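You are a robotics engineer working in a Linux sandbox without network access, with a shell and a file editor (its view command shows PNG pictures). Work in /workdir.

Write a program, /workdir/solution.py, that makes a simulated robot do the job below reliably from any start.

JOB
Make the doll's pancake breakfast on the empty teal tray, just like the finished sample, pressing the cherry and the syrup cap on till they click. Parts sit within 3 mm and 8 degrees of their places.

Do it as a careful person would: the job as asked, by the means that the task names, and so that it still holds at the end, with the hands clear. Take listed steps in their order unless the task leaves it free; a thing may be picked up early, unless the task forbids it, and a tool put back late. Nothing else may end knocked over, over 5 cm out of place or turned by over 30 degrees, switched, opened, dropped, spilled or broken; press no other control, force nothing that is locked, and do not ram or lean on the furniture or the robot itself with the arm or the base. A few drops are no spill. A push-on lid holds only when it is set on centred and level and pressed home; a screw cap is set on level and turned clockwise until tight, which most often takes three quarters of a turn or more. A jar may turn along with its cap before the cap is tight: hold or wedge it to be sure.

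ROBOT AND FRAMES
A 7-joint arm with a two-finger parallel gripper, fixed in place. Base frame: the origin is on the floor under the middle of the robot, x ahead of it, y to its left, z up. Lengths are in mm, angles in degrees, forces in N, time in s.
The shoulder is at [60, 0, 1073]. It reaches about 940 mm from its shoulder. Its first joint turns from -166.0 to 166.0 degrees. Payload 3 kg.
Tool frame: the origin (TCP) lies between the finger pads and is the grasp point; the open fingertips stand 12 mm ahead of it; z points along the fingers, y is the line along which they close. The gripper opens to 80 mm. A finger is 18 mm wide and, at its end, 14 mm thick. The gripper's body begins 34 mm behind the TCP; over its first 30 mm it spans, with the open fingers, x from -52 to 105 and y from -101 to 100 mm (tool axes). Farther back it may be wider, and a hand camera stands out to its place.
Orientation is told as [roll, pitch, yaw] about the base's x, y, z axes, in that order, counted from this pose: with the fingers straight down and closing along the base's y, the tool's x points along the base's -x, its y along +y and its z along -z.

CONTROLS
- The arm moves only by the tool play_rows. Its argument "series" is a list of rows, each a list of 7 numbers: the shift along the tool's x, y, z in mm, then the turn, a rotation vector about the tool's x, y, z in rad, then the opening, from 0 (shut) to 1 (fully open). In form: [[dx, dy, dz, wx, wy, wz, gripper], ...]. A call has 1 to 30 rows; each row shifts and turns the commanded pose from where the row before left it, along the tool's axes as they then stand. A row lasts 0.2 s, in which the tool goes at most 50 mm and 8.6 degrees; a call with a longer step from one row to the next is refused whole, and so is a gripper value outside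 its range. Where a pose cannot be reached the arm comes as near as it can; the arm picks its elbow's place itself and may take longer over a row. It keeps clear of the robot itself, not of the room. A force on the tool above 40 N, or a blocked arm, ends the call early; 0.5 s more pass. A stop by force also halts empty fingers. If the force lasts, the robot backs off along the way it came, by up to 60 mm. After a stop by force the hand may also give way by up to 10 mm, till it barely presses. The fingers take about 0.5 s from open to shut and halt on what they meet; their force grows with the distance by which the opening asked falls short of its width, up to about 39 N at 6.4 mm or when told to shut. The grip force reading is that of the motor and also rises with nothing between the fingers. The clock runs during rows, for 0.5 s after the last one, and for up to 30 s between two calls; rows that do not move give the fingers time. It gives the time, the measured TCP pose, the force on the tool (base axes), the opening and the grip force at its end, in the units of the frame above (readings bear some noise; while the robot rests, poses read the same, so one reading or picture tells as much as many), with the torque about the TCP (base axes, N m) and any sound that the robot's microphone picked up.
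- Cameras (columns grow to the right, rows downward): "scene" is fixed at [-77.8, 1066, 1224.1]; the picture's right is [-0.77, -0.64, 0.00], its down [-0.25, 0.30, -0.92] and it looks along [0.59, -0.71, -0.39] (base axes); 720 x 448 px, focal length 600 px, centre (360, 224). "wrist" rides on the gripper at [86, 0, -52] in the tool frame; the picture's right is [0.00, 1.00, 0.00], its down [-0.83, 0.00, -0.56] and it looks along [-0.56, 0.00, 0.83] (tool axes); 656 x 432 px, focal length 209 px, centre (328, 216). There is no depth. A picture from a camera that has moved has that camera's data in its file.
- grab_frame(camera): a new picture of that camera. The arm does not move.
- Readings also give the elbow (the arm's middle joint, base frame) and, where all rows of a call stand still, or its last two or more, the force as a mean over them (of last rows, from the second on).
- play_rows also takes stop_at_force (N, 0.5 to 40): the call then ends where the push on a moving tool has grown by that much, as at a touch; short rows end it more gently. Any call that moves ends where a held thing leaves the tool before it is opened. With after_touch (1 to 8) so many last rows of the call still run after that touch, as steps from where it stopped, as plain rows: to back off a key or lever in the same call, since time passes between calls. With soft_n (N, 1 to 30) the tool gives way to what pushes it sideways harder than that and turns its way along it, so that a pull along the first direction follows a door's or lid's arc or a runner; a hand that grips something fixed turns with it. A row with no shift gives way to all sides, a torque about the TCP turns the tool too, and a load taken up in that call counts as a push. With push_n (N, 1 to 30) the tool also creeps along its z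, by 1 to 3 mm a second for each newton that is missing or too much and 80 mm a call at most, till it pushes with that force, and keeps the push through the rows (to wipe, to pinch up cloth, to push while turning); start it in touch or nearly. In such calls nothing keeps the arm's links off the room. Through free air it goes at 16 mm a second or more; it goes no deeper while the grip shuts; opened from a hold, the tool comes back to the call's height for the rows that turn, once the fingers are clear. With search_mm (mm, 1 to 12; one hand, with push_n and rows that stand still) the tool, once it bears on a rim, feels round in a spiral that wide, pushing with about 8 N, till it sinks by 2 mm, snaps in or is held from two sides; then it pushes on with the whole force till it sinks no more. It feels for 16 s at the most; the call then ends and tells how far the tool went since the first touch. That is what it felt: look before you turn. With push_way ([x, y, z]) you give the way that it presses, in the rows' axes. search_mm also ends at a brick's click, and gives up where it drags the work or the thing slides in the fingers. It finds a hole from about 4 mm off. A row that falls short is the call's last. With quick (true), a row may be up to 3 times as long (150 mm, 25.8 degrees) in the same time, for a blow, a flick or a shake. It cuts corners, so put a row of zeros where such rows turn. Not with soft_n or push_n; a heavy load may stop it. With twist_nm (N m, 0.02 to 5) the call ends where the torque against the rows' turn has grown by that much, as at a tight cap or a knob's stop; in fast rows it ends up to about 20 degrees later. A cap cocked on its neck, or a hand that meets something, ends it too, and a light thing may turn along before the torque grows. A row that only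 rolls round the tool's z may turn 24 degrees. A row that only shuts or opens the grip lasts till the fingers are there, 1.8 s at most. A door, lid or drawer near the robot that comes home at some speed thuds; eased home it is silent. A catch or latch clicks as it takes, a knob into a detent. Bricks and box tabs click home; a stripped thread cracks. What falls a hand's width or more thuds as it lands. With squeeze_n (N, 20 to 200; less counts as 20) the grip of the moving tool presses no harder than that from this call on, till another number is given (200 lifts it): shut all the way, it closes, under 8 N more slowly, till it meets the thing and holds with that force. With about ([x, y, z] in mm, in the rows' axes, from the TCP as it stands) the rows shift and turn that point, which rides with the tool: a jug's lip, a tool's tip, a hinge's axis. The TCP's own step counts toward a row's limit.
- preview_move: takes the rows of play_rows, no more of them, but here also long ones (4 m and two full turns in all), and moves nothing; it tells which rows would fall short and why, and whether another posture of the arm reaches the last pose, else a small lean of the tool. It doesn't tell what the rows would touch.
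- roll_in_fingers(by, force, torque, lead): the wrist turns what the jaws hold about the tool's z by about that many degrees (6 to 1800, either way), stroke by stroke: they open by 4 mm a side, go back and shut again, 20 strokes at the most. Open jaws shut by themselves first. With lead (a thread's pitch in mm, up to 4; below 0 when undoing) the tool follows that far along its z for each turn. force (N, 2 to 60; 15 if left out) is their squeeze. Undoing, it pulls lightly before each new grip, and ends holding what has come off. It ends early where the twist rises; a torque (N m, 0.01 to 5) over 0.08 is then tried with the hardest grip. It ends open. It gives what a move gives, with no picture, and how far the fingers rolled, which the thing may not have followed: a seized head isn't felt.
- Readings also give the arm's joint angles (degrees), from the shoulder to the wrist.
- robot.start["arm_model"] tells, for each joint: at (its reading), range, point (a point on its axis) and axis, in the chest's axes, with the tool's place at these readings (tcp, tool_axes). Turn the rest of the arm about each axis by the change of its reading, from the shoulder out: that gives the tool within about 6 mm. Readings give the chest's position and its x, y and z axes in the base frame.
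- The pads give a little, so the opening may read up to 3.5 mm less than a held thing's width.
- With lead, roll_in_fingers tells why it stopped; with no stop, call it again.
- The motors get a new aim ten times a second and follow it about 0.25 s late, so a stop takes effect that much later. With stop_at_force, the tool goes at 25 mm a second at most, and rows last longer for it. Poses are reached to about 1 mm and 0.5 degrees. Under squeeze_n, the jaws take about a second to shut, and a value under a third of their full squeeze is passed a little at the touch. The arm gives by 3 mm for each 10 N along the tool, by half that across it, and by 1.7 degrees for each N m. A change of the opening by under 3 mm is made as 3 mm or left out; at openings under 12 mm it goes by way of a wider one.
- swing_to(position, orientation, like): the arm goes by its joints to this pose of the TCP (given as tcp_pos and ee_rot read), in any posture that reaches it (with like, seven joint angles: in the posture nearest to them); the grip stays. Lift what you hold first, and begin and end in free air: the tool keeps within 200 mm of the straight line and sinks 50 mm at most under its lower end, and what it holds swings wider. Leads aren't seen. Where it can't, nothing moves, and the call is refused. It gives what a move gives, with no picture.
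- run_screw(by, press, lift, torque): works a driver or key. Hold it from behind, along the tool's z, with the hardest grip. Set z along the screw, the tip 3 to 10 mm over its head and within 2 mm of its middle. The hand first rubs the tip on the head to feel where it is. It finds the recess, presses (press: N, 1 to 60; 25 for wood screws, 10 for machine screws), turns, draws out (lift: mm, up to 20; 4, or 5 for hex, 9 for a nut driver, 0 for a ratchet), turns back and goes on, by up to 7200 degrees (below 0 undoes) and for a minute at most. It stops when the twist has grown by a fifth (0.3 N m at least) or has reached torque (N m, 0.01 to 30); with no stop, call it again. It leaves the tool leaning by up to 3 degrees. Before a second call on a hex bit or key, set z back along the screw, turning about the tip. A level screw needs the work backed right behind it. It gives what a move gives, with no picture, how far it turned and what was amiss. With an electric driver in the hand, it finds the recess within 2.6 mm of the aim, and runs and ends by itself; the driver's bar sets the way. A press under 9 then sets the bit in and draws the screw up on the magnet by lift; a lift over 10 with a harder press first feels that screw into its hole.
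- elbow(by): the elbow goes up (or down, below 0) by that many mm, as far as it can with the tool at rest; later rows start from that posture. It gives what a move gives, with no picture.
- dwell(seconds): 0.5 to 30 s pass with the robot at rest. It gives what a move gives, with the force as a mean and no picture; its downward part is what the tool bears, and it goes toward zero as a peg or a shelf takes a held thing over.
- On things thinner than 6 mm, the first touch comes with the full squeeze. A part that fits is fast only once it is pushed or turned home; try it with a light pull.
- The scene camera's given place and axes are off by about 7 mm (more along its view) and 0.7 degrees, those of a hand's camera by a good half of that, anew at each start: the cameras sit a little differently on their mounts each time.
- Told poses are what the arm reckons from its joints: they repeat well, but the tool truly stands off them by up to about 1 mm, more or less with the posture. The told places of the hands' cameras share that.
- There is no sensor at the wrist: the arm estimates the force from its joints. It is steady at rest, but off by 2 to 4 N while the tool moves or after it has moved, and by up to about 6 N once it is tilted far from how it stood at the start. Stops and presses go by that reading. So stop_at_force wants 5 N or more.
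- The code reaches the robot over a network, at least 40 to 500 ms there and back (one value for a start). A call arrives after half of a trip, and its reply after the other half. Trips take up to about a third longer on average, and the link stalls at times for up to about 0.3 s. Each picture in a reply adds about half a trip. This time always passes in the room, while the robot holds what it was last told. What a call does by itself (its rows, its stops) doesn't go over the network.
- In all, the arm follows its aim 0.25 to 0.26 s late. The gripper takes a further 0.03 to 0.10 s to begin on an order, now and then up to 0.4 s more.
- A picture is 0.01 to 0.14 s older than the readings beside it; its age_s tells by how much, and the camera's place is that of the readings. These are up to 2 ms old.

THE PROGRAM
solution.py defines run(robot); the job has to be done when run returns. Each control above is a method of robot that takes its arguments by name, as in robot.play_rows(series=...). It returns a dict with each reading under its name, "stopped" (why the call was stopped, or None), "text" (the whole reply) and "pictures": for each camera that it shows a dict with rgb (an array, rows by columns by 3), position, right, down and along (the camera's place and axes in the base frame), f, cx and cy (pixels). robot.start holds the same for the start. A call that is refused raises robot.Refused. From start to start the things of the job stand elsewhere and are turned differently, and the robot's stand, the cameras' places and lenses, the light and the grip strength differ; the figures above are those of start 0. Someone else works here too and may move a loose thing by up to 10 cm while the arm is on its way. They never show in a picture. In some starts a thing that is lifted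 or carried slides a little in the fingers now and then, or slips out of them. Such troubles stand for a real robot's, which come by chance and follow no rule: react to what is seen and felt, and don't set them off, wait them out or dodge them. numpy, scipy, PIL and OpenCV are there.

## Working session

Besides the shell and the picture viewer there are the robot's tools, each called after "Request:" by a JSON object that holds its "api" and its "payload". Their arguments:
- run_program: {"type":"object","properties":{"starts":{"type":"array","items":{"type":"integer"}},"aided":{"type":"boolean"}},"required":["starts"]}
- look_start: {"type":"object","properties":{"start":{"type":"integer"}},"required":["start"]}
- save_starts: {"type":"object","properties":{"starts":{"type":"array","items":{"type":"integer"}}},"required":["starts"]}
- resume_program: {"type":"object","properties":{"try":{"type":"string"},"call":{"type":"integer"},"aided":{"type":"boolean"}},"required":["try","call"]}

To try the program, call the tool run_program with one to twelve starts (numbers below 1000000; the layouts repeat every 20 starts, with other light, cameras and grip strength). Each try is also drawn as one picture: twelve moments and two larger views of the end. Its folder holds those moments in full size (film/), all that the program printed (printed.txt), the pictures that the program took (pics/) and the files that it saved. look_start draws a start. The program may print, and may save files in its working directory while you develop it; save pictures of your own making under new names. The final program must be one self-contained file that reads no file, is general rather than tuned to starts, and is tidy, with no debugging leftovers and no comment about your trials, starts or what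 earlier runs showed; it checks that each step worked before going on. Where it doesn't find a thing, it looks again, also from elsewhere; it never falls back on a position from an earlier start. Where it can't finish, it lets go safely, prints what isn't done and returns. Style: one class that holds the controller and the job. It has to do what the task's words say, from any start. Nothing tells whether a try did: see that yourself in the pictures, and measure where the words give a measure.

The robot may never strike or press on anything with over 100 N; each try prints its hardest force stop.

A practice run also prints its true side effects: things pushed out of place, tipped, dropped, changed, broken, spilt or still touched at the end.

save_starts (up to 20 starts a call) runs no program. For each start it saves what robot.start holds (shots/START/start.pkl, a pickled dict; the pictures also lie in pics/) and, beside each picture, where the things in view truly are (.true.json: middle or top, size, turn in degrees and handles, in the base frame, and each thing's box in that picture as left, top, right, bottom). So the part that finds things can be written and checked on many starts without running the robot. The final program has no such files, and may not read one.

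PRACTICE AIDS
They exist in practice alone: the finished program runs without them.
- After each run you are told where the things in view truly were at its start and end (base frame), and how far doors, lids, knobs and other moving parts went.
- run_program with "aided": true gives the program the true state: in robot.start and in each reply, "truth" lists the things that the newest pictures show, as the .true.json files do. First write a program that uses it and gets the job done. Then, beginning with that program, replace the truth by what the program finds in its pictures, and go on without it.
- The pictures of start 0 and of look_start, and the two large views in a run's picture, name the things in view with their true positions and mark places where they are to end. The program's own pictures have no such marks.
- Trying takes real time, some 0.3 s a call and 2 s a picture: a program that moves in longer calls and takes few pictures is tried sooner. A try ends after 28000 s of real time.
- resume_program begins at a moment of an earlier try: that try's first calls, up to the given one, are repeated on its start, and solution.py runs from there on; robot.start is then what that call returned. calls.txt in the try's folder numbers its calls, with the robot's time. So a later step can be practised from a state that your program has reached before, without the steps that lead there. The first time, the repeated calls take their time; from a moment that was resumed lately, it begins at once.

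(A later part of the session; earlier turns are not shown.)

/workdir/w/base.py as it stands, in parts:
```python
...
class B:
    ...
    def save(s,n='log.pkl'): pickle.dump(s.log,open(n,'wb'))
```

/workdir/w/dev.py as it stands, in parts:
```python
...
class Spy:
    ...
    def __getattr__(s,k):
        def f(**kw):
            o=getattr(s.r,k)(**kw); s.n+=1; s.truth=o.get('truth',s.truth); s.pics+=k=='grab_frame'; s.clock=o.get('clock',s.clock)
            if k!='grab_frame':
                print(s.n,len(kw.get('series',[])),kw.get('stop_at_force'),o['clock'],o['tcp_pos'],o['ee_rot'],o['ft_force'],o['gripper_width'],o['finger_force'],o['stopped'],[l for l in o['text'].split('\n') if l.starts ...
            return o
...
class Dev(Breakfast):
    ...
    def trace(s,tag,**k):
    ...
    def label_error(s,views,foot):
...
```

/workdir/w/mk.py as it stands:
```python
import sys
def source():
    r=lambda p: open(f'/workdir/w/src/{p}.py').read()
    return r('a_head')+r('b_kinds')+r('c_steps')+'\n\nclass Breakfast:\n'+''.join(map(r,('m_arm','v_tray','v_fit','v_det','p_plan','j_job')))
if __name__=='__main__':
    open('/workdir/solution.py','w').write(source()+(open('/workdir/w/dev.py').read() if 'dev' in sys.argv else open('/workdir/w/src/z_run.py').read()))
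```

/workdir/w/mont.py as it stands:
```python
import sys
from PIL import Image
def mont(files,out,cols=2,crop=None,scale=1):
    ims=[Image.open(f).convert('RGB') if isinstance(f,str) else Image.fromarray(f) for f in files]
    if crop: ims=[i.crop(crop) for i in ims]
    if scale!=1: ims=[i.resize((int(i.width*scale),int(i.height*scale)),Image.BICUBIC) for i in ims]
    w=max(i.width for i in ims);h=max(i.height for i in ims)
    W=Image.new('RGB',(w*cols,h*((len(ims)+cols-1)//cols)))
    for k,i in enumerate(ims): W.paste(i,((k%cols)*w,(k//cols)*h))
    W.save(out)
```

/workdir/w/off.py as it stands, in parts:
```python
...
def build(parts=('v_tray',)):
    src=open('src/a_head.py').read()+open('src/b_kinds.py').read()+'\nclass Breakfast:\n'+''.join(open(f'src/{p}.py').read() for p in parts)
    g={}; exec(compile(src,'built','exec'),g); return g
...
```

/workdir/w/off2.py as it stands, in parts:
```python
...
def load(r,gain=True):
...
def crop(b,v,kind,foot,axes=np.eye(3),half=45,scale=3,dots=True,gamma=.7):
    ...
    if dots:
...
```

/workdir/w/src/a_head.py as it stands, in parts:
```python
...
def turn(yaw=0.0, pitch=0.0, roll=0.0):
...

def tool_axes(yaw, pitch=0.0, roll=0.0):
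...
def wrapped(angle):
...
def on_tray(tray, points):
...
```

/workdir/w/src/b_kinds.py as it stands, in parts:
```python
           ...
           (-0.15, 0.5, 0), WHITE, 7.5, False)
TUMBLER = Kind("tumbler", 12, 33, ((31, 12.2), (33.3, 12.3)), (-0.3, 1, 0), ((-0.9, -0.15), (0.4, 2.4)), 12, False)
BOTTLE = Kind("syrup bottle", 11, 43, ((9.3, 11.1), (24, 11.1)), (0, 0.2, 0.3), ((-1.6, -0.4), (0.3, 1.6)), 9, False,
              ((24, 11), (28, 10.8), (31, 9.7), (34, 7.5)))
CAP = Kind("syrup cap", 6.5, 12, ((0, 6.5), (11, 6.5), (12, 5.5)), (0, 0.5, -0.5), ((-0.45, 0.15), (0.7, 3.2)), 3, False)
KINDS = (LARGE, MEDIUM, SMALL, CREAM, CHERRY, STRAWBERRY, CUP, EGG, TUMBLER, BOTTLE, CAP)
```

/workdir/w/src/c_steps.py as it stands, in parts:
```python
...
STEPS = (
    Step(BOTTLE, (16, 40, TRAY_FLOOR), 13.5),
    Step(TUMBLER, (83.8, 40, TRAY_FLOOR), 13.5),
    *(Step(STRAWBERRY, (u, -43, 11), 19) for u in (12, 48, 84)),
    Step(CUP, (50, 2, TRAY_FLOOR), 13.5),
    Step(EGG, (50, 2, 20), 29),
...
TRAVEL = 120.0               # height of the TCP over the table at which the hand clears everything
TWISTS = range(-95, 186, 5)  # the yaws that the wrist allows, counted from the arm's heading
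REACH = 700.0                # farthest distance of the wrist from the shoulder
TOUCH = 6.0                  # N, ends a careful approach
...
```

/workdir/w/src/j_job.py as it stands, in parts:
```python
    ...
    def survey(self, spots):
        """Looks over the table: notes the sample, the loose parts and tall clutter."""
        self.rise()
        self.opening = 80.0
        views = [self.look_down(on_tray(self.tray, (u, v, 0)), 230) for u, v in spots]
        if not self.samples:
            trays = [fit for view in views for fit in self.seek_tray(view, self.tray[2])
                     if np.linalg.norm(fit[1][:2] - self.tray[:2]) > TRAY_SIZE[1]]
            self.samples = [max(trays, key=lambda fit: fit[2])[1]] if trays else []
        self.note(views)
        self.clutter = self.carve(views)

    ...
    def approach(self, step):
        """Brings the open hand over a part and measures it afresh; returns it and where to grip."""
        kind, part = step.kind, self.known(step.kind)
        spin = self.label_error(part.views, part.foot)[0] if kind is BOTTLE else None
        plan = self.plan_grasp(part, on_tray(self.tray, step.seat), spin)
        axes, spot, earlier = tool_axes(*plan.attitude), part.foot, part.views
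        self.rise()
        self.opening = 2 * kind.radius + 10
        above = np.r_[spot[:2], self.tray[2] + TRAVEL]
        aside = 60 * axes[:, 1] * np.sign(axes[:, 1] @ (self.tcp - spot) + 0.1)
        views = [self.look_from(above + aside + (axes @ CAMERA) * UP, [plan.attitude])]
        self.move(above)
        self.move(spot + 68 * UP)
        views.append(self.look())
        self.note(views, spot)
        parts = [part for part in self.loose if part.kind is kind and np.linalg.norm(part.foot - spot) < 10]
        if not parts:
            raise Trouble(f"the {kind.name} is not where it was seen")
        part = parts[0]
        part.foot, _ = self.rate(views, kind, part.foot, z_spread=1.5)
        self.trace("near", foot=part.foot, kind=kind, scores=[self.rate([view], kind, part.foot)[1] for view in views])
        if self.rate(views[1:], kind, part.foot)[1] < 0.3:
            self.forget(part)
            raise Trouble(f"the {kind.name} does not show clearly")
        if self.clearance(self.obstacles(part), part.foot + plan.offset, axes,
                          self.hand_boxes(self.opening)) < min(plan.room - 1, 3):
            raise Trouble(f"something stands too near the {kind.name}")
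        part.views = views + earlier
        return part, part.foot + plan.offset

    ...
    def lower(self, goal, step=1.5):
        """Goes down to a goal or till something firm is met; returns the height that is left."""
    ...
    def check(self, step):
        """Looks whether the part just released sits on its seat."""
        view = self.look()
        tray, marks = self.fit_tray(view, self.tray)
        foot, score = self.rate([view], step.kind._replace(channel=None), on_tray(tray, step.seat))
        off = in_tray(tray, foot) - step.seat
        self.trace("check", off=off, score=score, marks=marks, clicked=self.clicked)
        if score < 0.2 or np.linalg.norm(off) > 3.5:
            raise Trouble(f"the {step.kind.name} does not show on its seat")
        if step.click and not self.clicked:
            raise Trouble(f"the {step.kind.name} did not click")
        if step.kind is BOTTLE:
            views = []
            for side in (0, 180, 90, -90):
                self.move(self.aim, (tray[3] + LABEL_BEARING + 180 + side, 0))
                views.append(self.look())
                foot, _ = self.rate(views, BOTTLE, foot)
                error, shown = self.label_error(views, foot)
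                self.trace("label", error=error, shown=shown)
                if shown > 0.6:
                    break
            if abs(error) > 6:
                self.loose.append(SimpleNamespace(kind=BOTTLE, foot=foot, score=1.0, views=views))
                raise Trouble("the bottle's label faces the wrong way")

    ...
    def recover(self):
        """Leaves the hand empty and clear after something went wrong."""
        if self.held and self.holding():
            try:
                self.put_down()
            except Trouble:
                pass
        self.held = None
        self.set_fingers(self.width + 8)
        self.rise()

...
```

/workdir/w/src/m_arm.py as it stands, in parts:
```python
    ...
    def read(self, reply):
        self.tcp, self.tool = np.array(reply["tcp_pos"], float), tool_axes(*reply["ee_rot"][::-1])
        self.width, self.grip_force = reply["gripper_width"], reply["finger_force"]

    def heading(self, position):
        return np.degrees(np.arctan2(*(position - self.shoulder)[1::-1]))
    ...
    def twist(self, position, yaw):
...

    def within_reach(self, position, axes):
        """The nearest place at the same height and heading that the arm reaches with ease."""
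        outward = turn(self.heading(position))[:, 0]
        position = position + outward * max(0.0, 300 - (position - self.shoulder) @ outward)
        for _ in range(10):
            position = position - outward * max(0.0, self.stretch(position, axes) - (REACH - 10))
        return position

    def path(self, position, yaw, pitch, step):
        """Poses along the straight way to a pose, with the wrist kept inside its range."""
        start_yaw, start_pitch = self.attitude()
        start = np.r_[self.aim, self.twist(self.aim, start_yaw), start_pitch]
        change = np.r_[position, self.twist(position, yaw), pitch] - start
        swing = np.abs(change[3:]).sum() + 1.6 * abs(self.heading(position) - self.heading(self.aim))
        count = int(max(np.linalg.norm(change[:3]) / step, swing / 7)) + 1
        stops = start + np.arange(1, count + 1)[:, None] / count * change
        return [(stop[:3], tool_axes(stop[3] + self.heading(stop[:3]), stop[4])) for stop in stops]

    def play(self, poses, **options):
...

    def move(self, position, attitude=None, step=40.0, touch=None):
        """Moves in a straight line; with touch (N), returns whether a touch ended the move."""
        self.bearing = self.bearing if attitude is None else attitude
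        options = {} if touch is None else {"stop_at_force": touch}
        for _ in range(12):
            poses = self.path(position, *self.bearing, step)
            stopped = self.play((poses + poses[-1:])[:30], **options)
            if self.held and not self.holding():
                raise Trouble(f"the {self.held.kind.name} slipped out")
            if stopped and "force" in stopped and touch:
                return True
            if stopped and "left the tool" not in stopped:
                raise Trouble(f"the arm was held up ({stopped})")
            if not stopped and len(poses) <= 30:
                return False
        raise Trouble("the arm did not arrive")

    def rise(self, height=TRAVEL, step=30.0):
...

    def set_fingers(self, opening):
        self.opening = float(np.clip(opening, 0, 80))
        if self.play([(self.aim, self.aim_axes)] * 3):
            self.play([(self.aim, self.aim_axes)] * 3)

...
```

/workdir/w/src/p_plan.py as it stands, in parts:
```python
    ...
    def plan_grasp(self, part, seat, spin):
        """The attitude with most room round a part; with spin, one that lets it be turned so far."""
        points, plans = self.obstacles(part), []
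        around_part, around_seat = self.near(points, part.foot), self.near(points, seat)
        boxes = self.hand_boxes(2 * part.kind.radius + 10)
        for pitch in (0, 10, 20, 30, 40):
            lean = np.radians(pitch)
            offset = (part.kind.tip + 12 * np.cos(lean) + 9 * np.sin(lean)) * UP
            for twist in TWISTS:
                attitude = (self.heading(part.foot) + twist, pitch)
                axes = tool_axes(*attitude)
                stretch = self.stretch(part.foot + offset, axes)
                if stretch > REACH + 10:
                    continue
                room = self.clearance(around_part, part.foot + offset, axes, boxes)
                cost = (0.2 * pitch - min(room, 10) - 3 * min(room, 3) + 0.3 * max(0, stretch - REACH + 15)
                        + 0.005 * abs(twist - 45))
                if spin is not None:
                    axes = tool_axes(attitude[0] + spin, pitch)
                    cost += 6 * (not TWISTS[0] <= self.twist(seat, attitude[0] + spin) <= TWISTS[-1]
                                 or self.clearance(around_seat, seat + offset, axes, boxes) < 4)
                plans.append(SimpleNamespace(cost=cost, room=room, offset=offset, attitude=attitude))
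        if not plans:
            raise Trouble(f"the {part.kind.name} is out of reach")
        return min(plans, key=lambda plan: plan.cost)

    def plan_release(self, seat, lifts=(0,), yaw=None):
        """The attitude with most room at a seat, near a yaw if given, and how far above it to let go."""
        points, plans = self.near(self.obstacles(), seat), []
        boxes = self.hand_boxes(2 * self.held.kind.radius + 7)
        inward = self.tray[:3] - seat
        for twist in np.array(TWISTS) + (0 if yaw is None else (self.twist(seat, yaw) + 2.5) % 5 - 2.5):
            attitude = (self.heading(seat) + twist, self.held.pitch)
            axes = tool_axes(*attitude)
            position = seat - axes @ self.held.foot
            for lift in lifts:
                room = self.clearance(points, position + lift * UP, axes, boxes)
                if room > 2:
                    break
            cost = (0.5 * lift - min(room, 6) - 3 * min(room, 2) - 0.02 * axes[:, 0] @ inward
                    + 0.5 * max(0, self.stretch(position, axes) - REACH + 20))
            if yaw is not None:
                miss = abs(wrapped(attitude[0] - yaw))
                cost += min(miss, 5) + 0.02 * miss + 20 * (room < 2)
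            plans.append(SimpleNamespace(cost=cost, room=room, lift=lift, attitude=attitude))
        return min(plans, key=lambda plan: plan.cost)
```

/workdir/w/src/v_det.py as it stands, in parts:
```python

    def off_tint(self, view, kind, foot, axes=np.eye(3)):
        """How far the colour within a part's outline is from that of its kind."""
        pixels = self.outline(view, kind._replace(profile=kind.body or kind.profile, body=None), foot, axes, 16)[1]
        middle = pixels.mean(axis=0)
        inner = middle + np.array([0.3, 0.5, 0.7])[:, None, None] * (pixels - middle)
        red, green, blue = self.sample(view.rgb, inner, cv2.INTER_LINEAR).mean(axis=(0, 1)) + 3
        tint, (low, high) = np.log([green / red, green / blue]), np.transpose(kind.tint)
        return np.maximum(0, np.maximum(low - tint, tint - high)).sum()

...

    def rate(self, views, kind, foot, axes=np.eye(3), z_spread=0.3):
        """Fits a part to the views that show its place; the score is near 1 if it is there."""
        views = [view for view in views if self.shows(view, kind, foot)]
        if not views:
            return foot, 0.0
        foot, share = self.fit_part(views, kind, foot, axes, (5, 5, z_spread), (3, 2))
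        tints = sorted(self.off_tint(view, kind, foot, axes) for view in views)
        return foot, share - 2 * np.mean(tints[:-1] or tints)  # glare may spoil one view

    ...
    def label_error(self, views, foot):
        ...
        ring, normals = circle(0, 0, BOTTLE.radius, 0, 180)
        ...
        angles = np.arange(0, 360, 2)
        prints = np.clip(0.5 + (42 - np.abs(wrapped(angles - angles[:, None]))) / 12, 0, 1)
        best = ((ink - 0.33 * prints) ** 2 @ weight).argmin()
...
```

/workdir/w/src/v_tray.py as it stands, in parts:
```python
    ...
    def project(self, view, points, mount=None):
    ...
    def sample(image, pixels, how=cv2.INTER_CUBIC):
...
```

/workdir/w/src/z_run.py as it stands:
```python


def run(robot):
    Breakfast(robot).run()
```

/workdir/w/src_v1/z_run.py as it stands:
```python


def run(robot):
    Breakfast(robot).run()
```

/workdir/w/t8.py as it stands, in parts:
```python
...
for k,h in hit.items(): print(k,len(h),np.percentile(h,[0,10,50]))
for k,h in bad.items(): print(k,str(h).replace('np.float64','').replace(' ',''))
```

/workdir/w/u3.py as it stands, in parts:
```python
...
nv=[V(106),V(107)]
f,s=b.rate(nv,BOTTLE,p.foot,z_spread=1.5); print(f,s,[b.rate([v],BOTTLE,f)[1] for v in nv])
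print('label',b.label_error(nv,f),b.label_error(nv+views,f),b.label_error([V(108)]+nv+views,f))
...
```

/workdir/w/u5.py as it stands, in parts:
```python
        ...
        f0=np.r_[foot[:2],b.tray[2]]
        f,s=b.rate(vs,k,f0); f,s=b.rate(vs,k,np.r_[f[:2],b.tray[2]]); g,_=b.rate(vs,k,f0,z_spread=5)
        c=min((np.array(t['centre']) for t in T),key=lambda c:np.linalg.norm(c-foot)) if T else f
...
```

```bash
cd /workdir/w; cat > u6.py <<'E'
from off2 import *
import re,sys,collections
BY={k.name:k for k in KINDS}
D=collections.defaultdict(list); ims=[]; prof=[]
for r in sys.argv[1:]:
    b,V,d=load(r)
    for l in open(f'../runs/{r}/trace.txt'):
        m=re.match(r'\[\d+ p(\d+) t\d+\] near foot=(\S+) kind=(.*) scores',l)
        if m and BY[m[3]] in (TUMBLER,CAP):
            p=int(m[1]); k=BY[m[3]]; foot=np.array(eval(m[2])); vs=[V(p-2),V(p-1)]; foot[2]=b.tray[2]+.4
            D[k].append((b,vs,foot))
        m=re.match(r'\[\d+ p(\d+) t\d+\] labelfit n=1 e=.*true=(.*)',l)
        if m:
            v=V(int(m[1])-1); foot,_=b.rate([v],BOTTLE,on_tray(b.tray,STEPS[0].seat)); az=b.tray[3]-90-float(m[2])+np.arange(-80,80,1.)
            a=np.radians(az); P=foot+np.stack(np.broadcast_arrays(11.1*np.cos(a)[None],11.1*np.sin(a)[None],np.arange(27,6,-.25)[:,None]),-1)
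            im=b.sample(v.rgb,b.project(v,P)); im=np.uint8(255*np.clip(im/255,0,1)**.7); im[::3,80]=(0,255,0); im[::3,40]=im[::3,120]=(0,255,255); prof.append(im)
mont(prof,'b.png',4,scale=2)
for k,L in D.items():
    for b,vs,foot in L[:4]:
        f,s=b.rate(vs,k,foot,z_spread=.05); ims+= [crop(b,v,k,f,half=32,scale=3) for v in vs]
mont(ims,'a.png',6)
from PIL import Image
A,B=Image.open('a.png'),Image.open('b.png'); W=Image.new('RGB',(1280,A.height+B.height)); W.paste(A,(0,0)); W.paste(B,(0,A.height)); W.save('a.png')
E
python u6.py 011_start{0,5,6,9,12,14}
```

```text
(no output)
```

View /workdir/w/a.png

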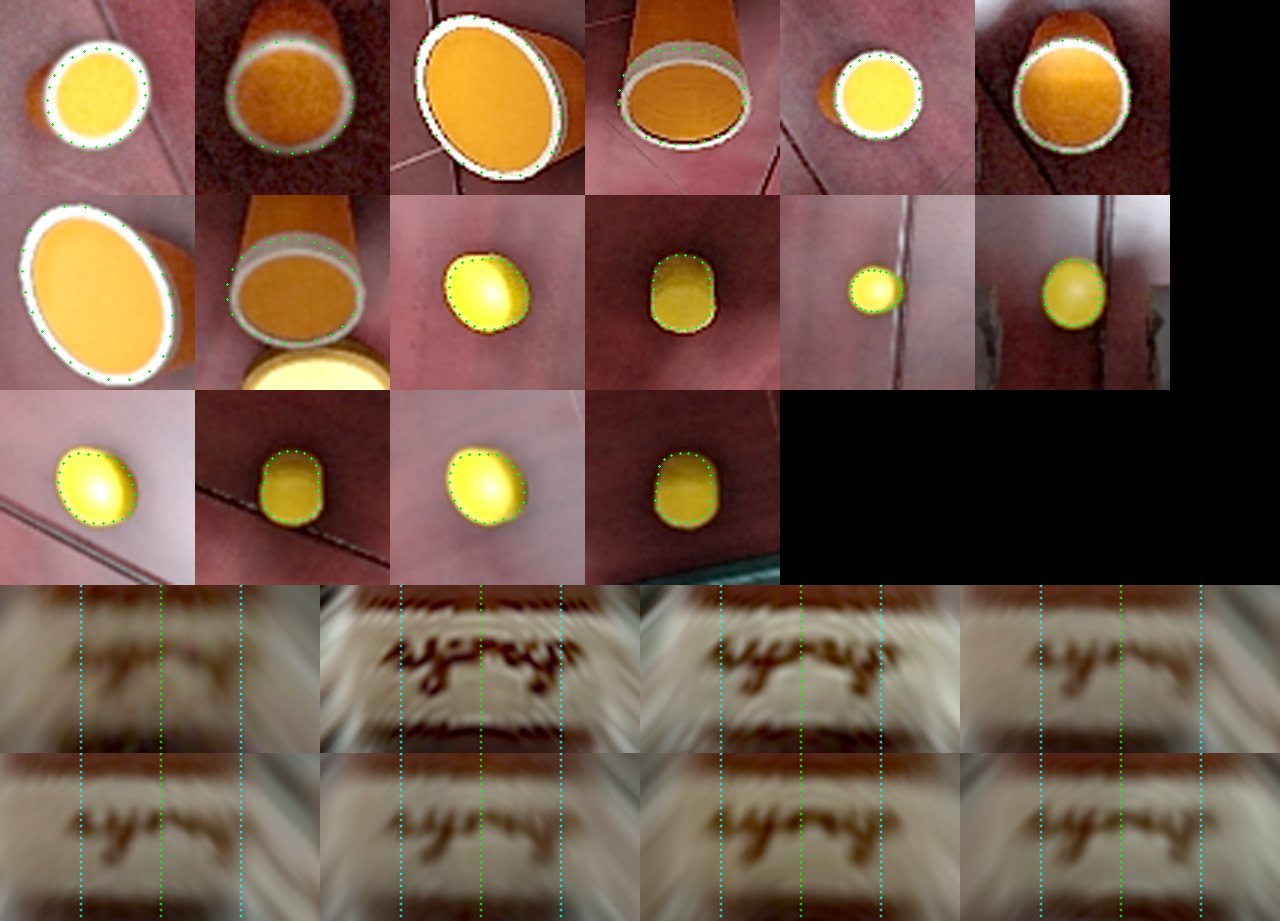

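```bash
cd /workdir/w; cat >> u6.py <<'E'
import itertools
def ev(k,K):
    out=[]
    for b,vs,foot in D[k]:
        f,s=b.rate(vs,K,foot,z_spread=.1); out.append(s)
    return np.mean(out).round(2),np.min(out).round(2)
res=[]
for z0,z1,r in itertools.product((29,30,31),(33.3,34),(12.3,12.6)):
    res.append((ev(TUMBLER,TUMBLER._replace(profile=((z0,r-.1),(z1,r)))),z0,z1,r))
print(sorted(res)[-4:])
res=[]
for z1,r,r0 in itertools.product((12,12.7),(6.6,6.9),(6.5,6.9)):
    res.append((ev(CAP,CAP._replace(profile=((0,r0),(z1-1,r),(z1,r-1)))),z1,r,r0))
print(sorted(res)[-3:])
E
python u6.py 011_start{0,5,6,9,12,14} | sed 's/np.float64//g'
```

```text
[(((0.75), (0.65)), 29, 34, 12.3), (((0.82), (0.66)), 30, 34, 12.6), (((0.84), (0.68)), 31, 34, 12.6), (((0.84), (0.81)), 29, 34, 12.6)]
[(((0.93), (0.79)), 12, 6.9, 6.5), (((0.93), (0.8)), 12.7, 6.9, 6.9), (((0.96), (0.93)), 12.7, 6.9, 6.5)]
```

```bash
cd /workdir/w; python - <<'E'
def sub(p,a,b,n=1):
    p='/workdir/w/'+p; s=open(p).read(); assert a in s,(p,a); open(p,'w').write(s.replace(a,b) if n==0 else s.replace(a,b,n))
open('sub.py','w').write('''def sub(p,a,b,n=1):
    p='/workdir/w/'+p; s=open(p).read(); assert a in s,(p,a); open(p,'w').write(s.replace(a,b) if n==0 else s.replace(a,b,n))
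''')
sub('src/b_kinds.py','((31, 12.2), (33.3, 12.3))','((29.3, 12.5), (34, 12.6))')
sub('src/b_kinds.py','"syrup cap", 6.5, 12, ((0, 6.5), (11, 6.5), (12, 5.5)), ','"syrup cap", 7, 13, ((0, 6.6), (11.7, 6.9), (12.7, 5.9)),\n           ')
sub('src/v_det.py','(42 - np.abs','(46 - np.abs')
sub('src/j_job.py','self.rate(views, kind, part.foot, z_spread=1.5)','self.rate(views, kind, part.foot)')
sub('src/v_det.py','axes=np.eye(3), z_spread=0.3):','axes=np.eye(3)):')
sub('src/v_det.py','(5, 5, z_spread), (3, 2))','(5, 5, 0.05), (3, 2))')
sub('src/m_arm.py','''        self.width, self.grip_force = reply["gripper_width"], reply["finger_force"]
''','''        self.width, self.grip_force = reply["gripper_width"], reply["finger_force"]
        self.joints = reply["joint angles"]
''')
sub('src/m_arm.py','''    def within_reach(self, position, axes):
        """The nearest place at the same height and heading that the arm reaches with ease."""
        outward = turn(self.heading(position))[:, 0]
        position = position + outward * max(0.0, 300 - (position - self.shoulder) @ outward)
        for _ in range(10):
            position = position - outward * max(0.0, self.stretch(position, axes) - (REACH - 10))
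        return position
''','''    def within_reach(self, position, axes, limits=REACH):
        """The nearest place at the same height and heading that the arm reaches with ease."""
        outward = turn(self.heading(position))[:, 0]
        for _ in range(10):
            stretch = self.stretch(position, axes)
            position = position + outward * (np.clip(stretch, *limits) - stretch)
        return position
''')
sub('src/m_arm.py','''        return [(stop[:3], tool_axes(stop[3] + self.heading(stop[:3]), stop[4])) for stop in stops]
''','''        poses = [(stop[:3], tool_axes(stop[3] + self.heading(stop[:3]), stop[4])) for stop in stops]
        limits = sorted([*REACH, self.stretch(self.aim, self.aim_axes), self.stretch(*poses[-1])])[::3]
        return [(self.within_reach(place, axes, limits), axes) for place, axes in poses]
''')
sub('src/m_arm.py','step=40.0','step=33.0')
sub('src/m_arm.py','''    def set_fingers(''','''    def straighten(self):
        """The elbow wanders off sideways as the arm works; this brings it back up."""
        if abs(self.joints[2]) > 25:
            self.read(self.robot.elbow(by=200))
        if abs(self.joints[2]) > 55:
            self.rise(TRAVEL + 70)
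            yaw, pitch = self.bearing
            self.read(self.robot.swing_to(
                position=self.aim.tolist(), orientation=[0, float(pitch), float(wrapped(yaw))],
                like=[float(self.heading(self.aim)), 15, 0, 120, 0, 70, float(-self.twist(self.aim, yaw))]))

    def set_fingers(''')
sub('src/c_steps.py','REACH = 700.0                # farthest distance of the wrist from the shoulder','REACH = (215.0, 690.0)       # the distances from the shoulder that the wrist reaches with ease')
sub('src/p_plan.py','''                if stretch > REACH + 10:
                    continue''','''                if stretch > REACH[1] + 20 or self.stretch(part.foot + TRAVEL * UP, axes) < REACH[0] - 10:
                    continue''')
sub('src/p_plan.py','stretch - REACH + 15','stretch - REACH[1] + 5')
sub('src/p_plan.py','''self.stretch(position, axes) - REACH + 20))''','''self.stretch(position, axes) - REACH[1] + 10)
                    + 0.003 * abs(twist - self.twist(self.aim, self.bearing[0])))''')
sub('src/j_job.py','''        self.rise()
        self.opening = 2 * kind.radius + 10''','''        self.rise()
        self.straighten()
        self.opening = 2 * kind.radius + 10''')
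sub('dev.py',"o['gripper_width'],o['finger_force'],o['stopped'],","o['gripper_width'],o['finger_force'],'q',o['joint angles'][2],k if k!='play_rows' else '',o['stopped'],[l for l in o['text'].split('\\n') if l.startswith('out of')] or '',")
sub('src/j_job.py','''            except Trouble:
                pass
''','''            except Trouble:
                self.lower(np.r_[self.aim[:2], self.tray[2] + 14])
''')
E
sed -i 's/z_spread=5//; s/,z_spread=1.5//' u3.py u5.py; python mk.py dev; cat > u7.py <<'E'
from off2 import *
import re,sys
for r in sys.argv[1:]:
    b,V,d=load(r)
    for l in open(f'../runs/{r}/trace.txt'):
        m=re.match(r'\[\d+ p(\d+) t\d+\] labelfit n=1 e=.*true=(.*)',l)
        if m:
            v=V(int(m[1])-1); foot,_=b.rate([v],BOTTLE,on_tray(b.tray,STEPS[0].seat)); print(r,np.round(b.label_error([v],foot),1),m[2])
E
python u7.py 011_start{0,5,6,9,12,14}
```

```text
011_start0 [-3.1  0.9] -5.06
011_start5 [-2.8  0.9] -2.79
011_start6 [1.2 0.9] 3.17
011_start9 [-16.9   0.8] -18.95
011_start9 [-16.9   0.8] -18.95
011_start9 [-4.9  0.9] -6.95
011_start12 [3.6 0.8] 5.58
011_start14 [1.9 0.8] 1.93
```

```bash
cd /workdir/w; sed -i 's/if abs(error) > 6:/if abs(error) > 5:/' src/j_job.py; python mk.py dev
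```

```text
(no output)
```

Request:
{"api": "run_program", "payload": {"starts": [20,26,11,13,15,16,17,19], "aided": true}}

```text
start 20: the program ran to its end; ended at 731 s after 402 calls; force stops 0; side effects: none; picture: runs/015_start20/film.png
truly, at the start (base frame, mm): doll breakfast tray middle [558.0, 474.0, 799.0], turned -45.0 degrees; large foam pancake middle [490.0, 646.0, 764.0], turned -106.0 degrees; large foam pancake middle [628.0, 289.0, 764.0], turned -2.0 degrees; medium foam pancake middle [815.0, 321.0, 764.0], turned -119.0 degrees; medium foam pancake middle [374.0, 487.0, 764.0], turned -23.0 degrees; small foam pancake middle [683.0, 366.0, 764.0], turned -90.0 degrees; small foam pancake middle [488.0, 303.0, 764.0], turned -147.0 degrees; foam cream swirl middle [431.0, 390.0, 765.0], turned 100.0 degrees; toy strawberry middle [404.0, 432.0, 770.0], turned 134.0 degrees; toy strawberry middle [450.0, 563.0, 770.0], turned -163.0 degrees; toy strawberry middle [762.0, 129.0, 770.0], turned 131.0 degrees; doll egg cup middle [678.0, 230.0, 770.0], turned 130.0 degrees; toy egg middle [591.0, 235.0, 771.0], turned -69.0 degrees; toy juice tumbler middle [862.0, 215.0, 776.0], turned 95.0 degrees; toy syrup bottle middle [535.0, 343.0, 781.0], turned 75.0 degrees; toy cherry middle [309.0, 511.0, 768.0], turned 112.0 degrees
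truly, at the end (base frame, mm): doll breakfast tray middle [558.0, 474.0, 799.0], turned -45.0 degrees; large foam pancake middle [519.0, 513.0, 777.0], turned -176.0 degrees; large foam pancake middle [519.0, 513.0, 785.0], turned 53.0 degrees; medium foam pancake middle [519.0, 513.0, 793.0], turned -143.0 degrees; medium foam pancake middle [519.0, 513.0, 801.0], turned -3.0 degrees; small foam pancake middle [519.0, 513.0, 817.0], turned -52.0 degrees; small foam pancake middle [519.0, 513.0, 809.0], turned -99.0 degrees; foam cream swirl middle [519.0, 513.0, 826.0], turned 138.0 degrees; toy strawberry middle [536.0, 435.0, 781.0], turned -97.0 degrees; toy strawberry middle [562.0, 409.0, 781.0], turned 31.0 degrees; toy strawberry middle [587.0, 384.0, 781.0], turned 11.0 degrees; doll egg cup middle [594.0, 441.0, 779.0], turned -166.0 degrees; toy egg middle [595.0, 441.0, 791.0], turned -168.0 degrees; toy juice tumbler middle [645.0, 443.0, 785.0], turned -133.0 degrees; toy syrup bottle middle [598.0, 491.0, 790.0], turned -43.0 degrees; toy cherry middle [519.0, 513.0, 840.0], turned 131.0 degrees
the bottle's label faces the wrong way
not done: []
JUDGE [] 1.2 t=731 pics=106

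start 26: the program ran to its end; ended at 664 s after 378 calls; force stops 0; side effects: none; picture: runs/015_start26/film.png
truly, at the start (base frame, mm): doll breakfast tray middle [577.0, 470.0, 799.0], turned -45.0 degrees; large foam pancake middle [417.0, 555.0, 764.0], turned -45.0 degrees; large foam pancake middle [748.0, 187.0, 764.0], turned -45.0 degrees; medium foam pancake middle [766.0, 279.0, 764.0], turned -114.0 degrees; medium foam pancake middle [415.0, 409.0, 764.0], turned -44.0 degrees; small foam pancake middle [878.0, 243.0, 764.0], turned 39.0 degrees; small foam pancake middle [689.0, 338.0, 764.0], turned -99.0 degrees; foam cream swirl middle [517.0, 370.0, 765.0], turned 55.0 degrees; toy strawberry middle [642.0, 290.0, 770.0], turned -8.0 degrees; toy strawberry middle [510.0, 600.0, 770.0], turned -14.0 degrees; toy strawberry middle [683.0, 227.0, 770.0], turned -44.0 degrees; doll egg cup middle [535.0, 273.0, 770.0], turned 32.0 degrees; toy egg middle [483.0, 284.0, 771.0], turned 101.0 degrees; toy juice tumbler middle [896.0, 181.0, 776.0], turned -34.0 degrees; toy syrup bottle middle [700.0, 149.0, 781.0], turned -168.0 degrees; toy cherry middle [464.0, 619.0, 768.0], turned -171.0 degrees
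truly, at the end (base frame, mm): doll breakfast tray middle [577.0, 471.0, 799.0], turned -45.0 degrees; large foam pancake middle [538.0, 510.0, 785.0], turned -56.0 degrees; large foam pancake middle [537.0, 510.0, 777.0], turned 22.0 degrees; medium foam pancake middle [537.0, 510.0, 793.0], turned -54.0 degrees; medium foam pancake middle [537.0, 510.0, 801.0], turned -15.0 degrees; small foam pancake middle [538.0, 510.0, 817.0], turned 40.0 degrees; small foam pancake middle [538.0, 510.0, 809.0], turned -45.0 degrees; foam cream swirl middle [538.0, 510.0, 826.0], turned 100.0 degrees; toy strawberry middle [605.0, 381.0, 781.0], turned -155.0 degrees; toy strawberry middle [554.0, 431.0, 781.0], turned -123.0 degrees; toy strawberry middle [580.0, 406.0, 781.0], turned -163.0 degrees; doll egg cup middle [613.0, 437.0, 779.0], turned 7.0 degrees; toy egg middle [614.0, 437.0, 791.0], turned -11.0 degrees; toy juice tumbler middle [664.0, 440.0, 785.0], turned 81.0 degrees; toy syrup bottle middle [616.0, 489.0, 790.0], turned -44.0 degrees; toy cherry middle [538.0, 509.0, 840.0], turned -82.0 degrees
not done: []
JUDGE [] 1.6 t=664 pics=100

start 11: the program ran to its end; ended at 817 s after 433 calls; force stops 1, the hardest at 40 N; side effects: none; picture: runs/015_start11/film.png
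truly, at the start (base frame, mm): doll breakfast tray middle [348.0, 463.0, 799.0], turned -44.0 degrees; large foam pancake middle [288.0, 623.0, 764.0], turned 139.0 degrees; large foam pancake middle [481.0, 208.0, 764.0], turned 123.0 degrees; medium foam pancake middle [565.0, 114.0, 764.0], turned 150.0 degrees; medium foam pancake middle [129.0, 473.0, 764.0], turned 131.0 degrees; small foam pancake middle [495.0, 366.0, 764.0], turned -34.0 degrees; small foam pancake middle [439.0, 330.0, 764.0], turned 47.0 degrees; foam cream swirl middle [310.0, 265.0, 765.0], turned 119.0 degrees; toy strawberry middle [240.0, 383.0, 770.0], turned 165.0 degrees; toy strawberry middle [388.0, 285.0, 770.0], turned -93.0 degrees; toy strawberry middle [306.0, 372.0, 770.0], turned 36.0 degrees; doll egg cup middle [546.0, 187.0, 770.0], turned -125.0 degrees; toy egg middle [498.0, 276.0, 771.0], turned 168.0 degrees; toy juice tumbler middle [567.0, 321.0, 776.0], turned 103.0 degrees; toy syrup bottle middle [468.0, 134.0, 781.0], turned 125.0 degrees; toy cherry middle [196.0, 437.0, 768.0], turned 6.0 degrees
truly, at the end (base frame, mm): doll breakfast tray middle [348.0, 463.0, 799.0], turned -44.0 degrees; large foam pancake middle [308.0, 501.0, 785.0], turned 163.0 degrees; large foam pancake middle [308.0, 502.0, 777.0], turned 180.0 degrees; medium foam pancake middle [308.0, 501.0, 793.0], turned -98.0 degrees; medium foam pancake middle [308.0, 502.0, 801.0], turned 143.0 degrees; small foam pancake middle [308.0, 502.0, 817.0], turned 9.0 degrees; small foam pancake middle [308.0, 501.0, 809.0], turned 68.0 degrees; foam cream swirl middle [308.0, 501.0, 826.0], turned 155.0 degrees; toy strawberry middle [326.0, 423.0, 781.0], turned -76.0 degrees; toy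 strawberry middle [378.0, 374.0, 781.0], turned 136.0 degrees; toy strawberry middle [352.0, 399.0, 781.0], turned -50.0 degrees; doll egg cup middle [385.0, 430.0, 779.0], turned -158.0 degrees; toy egg middle [386.0, 430.0, 791.0], turned 58.0 degrees; toy juice tumbler middle [436.0, 433.0, 785.0], turned -27.0 degrees; toy syrup bottle middle [468.0, 134.0, 781.0], turned 125.0 degrees; toy cherry middle [308.0, 501.0, 840.0], turned 43.0 degrees
the syrup bottle does not show clearly
the syrup bottle does not show clearly
the syrup bottle does not show clearly
the arm was held up (fell short)
not done: ['syrup bottle', 'syrup cap']
JUDGE ['syrup bottle [298.9,-193.3,-9.5] tilt 0 yaw 169.0'] 356.1 t=817 pics=126

start 13: the program ran to its end; ended at 1320 s after 556 calls; force stops 0; side effects: none; picture: runs/015_start13/film.png
truly, at the start (base frame, mm): doll breakfast tray middle [454.0, 442.0, 799.0], turned -45.0 degrees; large foam pancake middle [275.0, 441.0, 764.0], turned -27.0 degrees; large foam pancake middle [504.0, 197.0, 764.0], turned -37.0 degrees; medium foam pancake middle [576.0, 245.0, 764.0], turned -148.0 degrees; medium foam pancake middle [326.0, 537.0, 764.0], turned 149.0 degrees; small foam pancake middle [561.0, 157.0, 764.0], turned 140.0 degrees; small foam pancake middle [694.0, 102.0, 764.0], turned -95.0 degrees; foam cream swirl middle [335.0, 339.0, 765.0], turned -138.0 degrees; toy strawberry middle [306.0, 376.0, 770.0], turned 19.0 degrees; toy strawberry middle [375.0, 593.0, 770.0], turned -6.0 degrees; toy strawberry middle [649.0, 39.0, 770.0], turned 161.0 degrees; doll egg cup middle [701.0, 220.0, 770.0], turned 92.0 degrees; toy egg middle [592.0, 78.0, 771.0], turned -159.0 degrees; toy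 juice tumbler middle [753.0, 133.0, 776.0], turned -42.0 degrees; toy syrup bottle middle [635.0, 301.0, 781.0], turned -93.0 degrees; toy cherry middle [170.0, 526.0, 768.0], turned -103.0 degrees
truly, at the end (base frame, mm): doll breakfast tray middle [454.0, 442.0, 799.0], turned -45.0 degrees; large foam pancake middle [414.0, 481.0, 785.0], turned -27.0 degrees; large foam pancake middle [415.0, 481.0, 777.0], turned -56.0 degrees; medium foam pancake middle [414.0, 481.0, 793.0], turned -60.0 degrees; medium foam pancake middle [414.0, 481.0, 801.0], turned 114.0 degrees; small foam pancake middle [414.0, 481.0, 809.0], turned -33.0 degrees; small foam pancake middle [415.0, 481.0, 817.0], turned 83.0 degrees; foam cream swirl middle [415.0, 480.0, 826.0], turned -109.0 degrees; toy strawberry middle [431.0, 403.0, 781.0], turned -85.0 degrees; toy strawberry middle [457.0, 377.0, 781.0], turned -71.0 degrees; toy strawberry middle [483.0, 352.0, 781.0], turned 58.0 degrees; doll egg cup middle [491.0, 409.0, 779.0], turned 21.0 degrees; toy egg middle [492.0, 408.0, 791.0], turned -96.0 degrees; toy juice tumbler middle [542.0, 412.0, 785.0], turned -127.0 degrees; toy syrup bottle middle [635.0, 301.0, 781.0], turned -93.0 degrees; toy cherry middle [414.0, 480.0, 840.0], turned -121.0 degrees
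the syrup bottle does not show clearly
the syrup bottle does not show clearly
the syrup bottle does not show clearly
the syrup bottle does not show clearly
not done: ['syrup bottle', 'syrup cap']
JUDGE ['syrup bottle [211.7,-11.7,-9.5] tilt 0 yaw -48.0'] 212.2 t=1320 pics=185

start 15: the program ran to its end; ended at 875 s after 410 calls; force stops 0; side effects: none; picture: runs/015_start15/film.png
truly, at the start (base frame, mm): doll breakfast tray middle [541.0, 488.0, 799.0], turned -43.0 degrees; large foam pancake middle [402.0, 585.0, 764.0], turned 177.0 degrees; large foam pancake middle [702.0, 234.0, 764.0], turned -5.0 degrees; medium foam pancake middle [743.0, 362.0, 764.0], turned 161.0 degrees; medium foam pancake middle [338.0, 506.0, 764.0], turned 22.0 degrees; small foam pancake middle [739.0, 143.0, 764.0], turned -132.0 degrees; small foam pancake middle [680.0, 406.0, 764.0], turned 71.0 degrees; foam cream swirl middle [375.0, 435.0, 765.0], turned -92.0 degrees; toy strawberry middle [520.0, 356.0, 770.0], turned -61.0 degrees; toy strawberry middle [646.0, 163.0, 770.0], turned 94.0 degrees; toy strawberry middle [417.0, 390.0, 770.0], turned -118.0 degrees; doll egg cup middle [545.0, 306.0, 770.0], turned 91.0 degrees; toy egg middle [794.0, 287.0, 771.0], turned 50.0 degrees; toy juice tumbler middle [590.0, 260.0, 776.0], turned -135.0 degrees; toy syrup bottle middle [782.0, 179.0, 781.0], turned 82.0 degrees; toy cherry middle [444.0, 430.0, 768.0], turned -153.0 degrees
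truly, at the end (base frame, mm): doll breakfast tray middle [541.0, 489.0, 799.0], turned -43.0 degrees; large foam pancake middle [501.0, 526.0, 785.0], turned -154.0 degrees; large foam pancake middle [501.0, 526.0, 777.0], turned 58.0 degrees; medium foam pancake middle [501.0, 527.0, 801.0], turned -148.0 degrees; medium foam pancake middle [501.0, 526.0, 793.0], turned 47.0 degrees; small foam pancake middle [501.0, 526.0, 809.0], turned -61.0 degrees; small foam pancake middle [501.0, 526.0, 817.0], turned 91.0 degrees; foam cream swirl middle [501.0, 526.0, 826.0], turned -63.0 degrees; toy strawberry middle [572.0, 399.0, 781.0], turned 159.0 degrees; toy strawberry middle [546.0, 424.0, 781.0], turned -16.0 degrees; toy strawberry middle [520.0, 448.0, 781.0], turned 44.0 degrees; doll egg cup middle [578.0, 456.0, 779.0], turned 146.0 degrees; toy egg middle [578.0, 455.0, 791.0], turned -146.0 degrees; toy juice tumbler middle [629.0, 461.0, 785.0], turned 143.0 degrees; toy syrup bottle middle [581.0, 507.0, 790.0], turned -43.0 degrees; toy cherry middle [501.0, 526.0, 840.0], turned -114.0 degrees
the bottle's label faces the wrong way
not done: []
JUDGE [] 1.7 t=874 pics=108

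start 16: the program ran to its end; ended at 908 s after 427 calls; force stops 0; side effects: none; picture: runs/015_start16/film.png
truly, at the start (base frame, mm): doll breakfast tray middle [417.0, 544.0, 799.0], turned -45.0 degrees; large foam pancake middle [342.0, 695.0, 764.0], turned -122.0 degrees; large foam pancake middle [477.0, 277.0, 764.0], turned 46.0 degrees; medium foam pancake middle [639.0, 374.0, 764.0], turned 74.0 degrees; medium foam pancake middle [244.0, 595.0, 764.0], turned 60.0 degrees; small foam pancake middle [395.0, 413.0, 764.0], turned 177.0 degrees; small foam pancake middle [655.0, 293.0, 764.0], turned 118.0 degrees; foam cream swirl middle [354.0, 352.0, 765.0], turned 59.0 degrees; toy strawberry middle [473.0, 371.0, 770.0], turned 22.0 degrees; toy strawberry middle [487.0, 409.0, 770.0], turned 139.0 degrees; toy strawberry middle [289.0, 457.0, 770.0], turned -130.0 degrees; doll egg cup middle [725.0, 284.0, 770.0], turned 154.0 degrees; toy egg middle [608.0, 429.0, 771.0], turned 174.0 degrees; toy juice tumbler middle [556.0, 304.0, 776.0], turned 16.0 degrees; toy syrup bottle middle [548.0, 451.0, 781.0], turned 162.0 degrees; toy cherry middle [188.0, 562.0, 768.0], turned -126.0 degrees
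truly, at the end (base frame, mm): doll breakfast tray middle [417.0, 544.0, 799.0], turned -45.0 degrees; large foam pancake middle [377.0, 584.0, 785.0], turned -98.0 degrees; large foam pancake middle [378.0, 583.0, 777.0], turned 94.0 degrees; medium foam pancake middle [377.0, 583.0, 801.0], turned 107.0 degrees; medium foam pancake middle [377.0, 583.0, 793.0], turned 83.0 degrees; small foam pancake middle [377.0, 583.0, 809.0], turned -131.0 degrees; small foam pancake middle [378.0, 583.0, 817.0], turned 168.0 degrees; foam cream swirl middle [377.0, 583.0, 826.0], turned 90.0 degrees; toy strawberry middle [394.0, 505.0, 781.0], turned 166.0 degrees; toy strawberry middle [420.0, 480.0, 781.0], turned 4.0 degrees; toy strawberry middle [446.0, 454.0, 781.0], turned 69.0 degrees; doll egg cup middle [453.0, 510.0, 779.0], turned -67.0 degrees; toy egg middle [453.0, 510.0, 791.0], turned 59.0 degrees; toy juice tumbler middle [505.0, 513.0, 785.0], turned -76.0 degrees; toy syrup bottle middle [456.0, 562.0, 790.0], turned -45.0 degrees; toy cherry middle [377.0, 583.0, 839.0], turned -120.0 degrees
the arm was held up (fell short)
no cherry was found
not done: ['cherry']
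JUDGE [] 1.6 t=908 pics=121

start 17: the program ran to its end; ended at 874 s after 411 calls; force stops 0; side effects: none; picture: runs/015_start17/film.png
truly, at the start (base frame, mm): doll breakfast tray middle [488.0, 474.0, 799.0], turned -45.0 degrees; large foam pancake middle [336.0, 434.0, 764.0], turned -132.0 degrees; large foam pancake middle [742.0, 276.0, 764.0], turned -144.0 degrees; medium foam pancake middle [830.0, 201.0, 764.0], turned 55.0 degrees; medium foam pancake middle [285.0, 484.0, 764.0], turned -47.0 degrees; small foam pancake middle [752.0, 124.0, 764.0], turned 18.0 degrees; small foam pancake middle [566.0, 189.0, 764.0], turned -76.0 degrees; foam cream swirl middle [356.0, 360.0, 765.0], turned 40.0 degrees; toy strawberry middle [457.0, 355.0, 770.0], turned 163.0 degrees; toy strawberry middle [522.0, 270.0, 770.0], turned -177.0 degrees; toy strawberry middle [496.0, 331.0, 770.0], turned 168.0 degrees; doll egg cup middle [642.0, 184.0, 770.0], turned -23.0 degrees; toy egg middle [704.0, 189.0, 771.0], turned 44.0 degrees; toy juice tumbler middle [667.0, 320.0, 776.0], turned 104.0 degrees; toy syrup bottle middle [638.0, 246.0, 781.0], turned 37.0 degrees; toy cherry middle [332.0, 524.0, 768.0], turned 101.0 degrees
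truly, at the end (base frame, mm): doll breakfast tray middle [488.0, 474.0, 799.0], turned -45.0 degrees; large foam pancake middle [448.0, 513.0, 785.0], turned -105.0 degrees; large foam pancake middle [449.0, 512.0, 777.0], turned -83.0 degrees; medium foam pancake middle [448.0, 513.0, 801.0], turned 41.0 degrees; medium foam pancake middle [449.0, 513.0, 793.0], turned -24.0 degrees; small foam pancake middle [449.0, 513.0, 809.0], turned 89.0 degrees; small foam pancake middle [449.0, 513.0, 817.0], turned -18.0 degrees; foam cream swirl middle [448.0, 513.0, 826.0], turned 73.0 degrees; toy strawberry middle [492.0, 409.0, 781.0], turned 16.0 degrees; toy strawberry middle [517.0, 384.0, 781.0], turned 56.0 degrees; toy strawberry middle [465.0, 434.0, 781.0], turned -58.0 degrees; doll egg cup middle [525.0, 440.0, 779.0], turned -57.0 degrees; toy egg middle [525.0, 440.0, 791.0], turned -48.0 degrees; toy juice tumbler middle [576.0, 442.0, 785.0], turned 17.0 degrees; toy syrup bottle middle [528.0, 491.0, 790.0], turned -44.0 degrees; toy cherry middle [449.0, 513.0, 840.0], turned 105.0 degrees
the fingers missed the medium pancake
not done: []
JUDGE [] 1.6 t=873 pics=112

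start 19: the program ran to its end; ended at 665 s after 413 calls; force stops 0; side effects: none; picture: runs/015_start19/film.png
truly, at the start (base frame, mm): doll breakfast tray middle [453.0, 297.0, 799.0], turned -45.0 degrees; large foam pancake middle [328.0, 412.0, 764.0], turned -28.0 degrees; large foam pancake middle [674.0, 102.0, 764.0], turned -179.0 degrees; medium foam pancake middle [426.0, 142.0, 764.0], turned 157.0 degrees; medium foam pancake middle [276.0, 341.0, 764.0], turned -47.0 degrees; small foam pancake middle [598.0, 76.0, 764.0], turned 133.0 degrees; small foam pancake middle [566.0, -31.0, 764.0], turned 60.0 degrees; foam cream swirl middle [344.0, 194.0, 765.0], turned 62.0 degrees; toy strawberry middle [648.0, 183.0, 770.0], turned 116.0 degrees; toy strawberry middle [556.0, 126.0, 770.0], turned 178.0 degrees; toy strawberry middle [366.0, 238.0, 770.0], turned 168.0 degrees; doll egg cup middle [486.0, 22.0, 770.0], turned -89.0 degrees; toy egg middle [523.0, 60.0, 771.0], turned -142.0 degrees; toy juice tumbler middle [589.0, 235.0, 776.0], turned 143.0 degrees; toy syrup bottle middle [655.0, -44.0, 781.0], turned 32.0 degrees; toy cherry middle [391.0, 442.0, 768.0], turned 169.0 degrees
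truly, at the end (base frame, mm): doll breakfast tray middle [452.0, 297.0, 799.0], turned -45.0 degrees; large foam pancake middle [414.0, 336.0, 777.0], turned -42.0 degrees; large foam pancake middle [414.0, 336.0, 785.0], turned -104.0 degrees; medium foam pancake middle [414.0, 336.0, 793.0], turned -141.0 degrees; medium foam pancake middle [414.0, 336.0, 801.0], turned -33.0 degrees; small foam pancake middle [413.0, 336.0, 817.0], turned -91.0 degrees; small foam pancake middle [414.0, 336.0, 809.0], turned 143.0 degrees; foam cream swirl middle [414.0, 336.0, 826.0], turned 112.0 degrees; toy strawberry middle [430.0, 257.0, 781.0], turned -72.0 degrees; toy strawberry middle [482.0, 207.0, 781.0], turned 70.0 degrees; toy strawberry middle [456.0, 232.0, 781.0], turned 35.0 degrees; doll egg cup middle [490.0, 264.0, 779.0], turned -101.0 degrees; toy egg middle [489.0, 263.0, 791.0], turned 133.0 degrees; toy juice tumbler middle [541.0, 266.0, 785.0], turned 13.0 degrees; toy syrup bottle middle [492.0, 315.0, 790.0], turned -38.0 degrees; toy cherry middle [414.0, 336.0, 840.0], turned -136.0 degrees
the bottle's label faces the wrong way
not done: []
JUDGE [] 1.5 t=664 pics=106
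```

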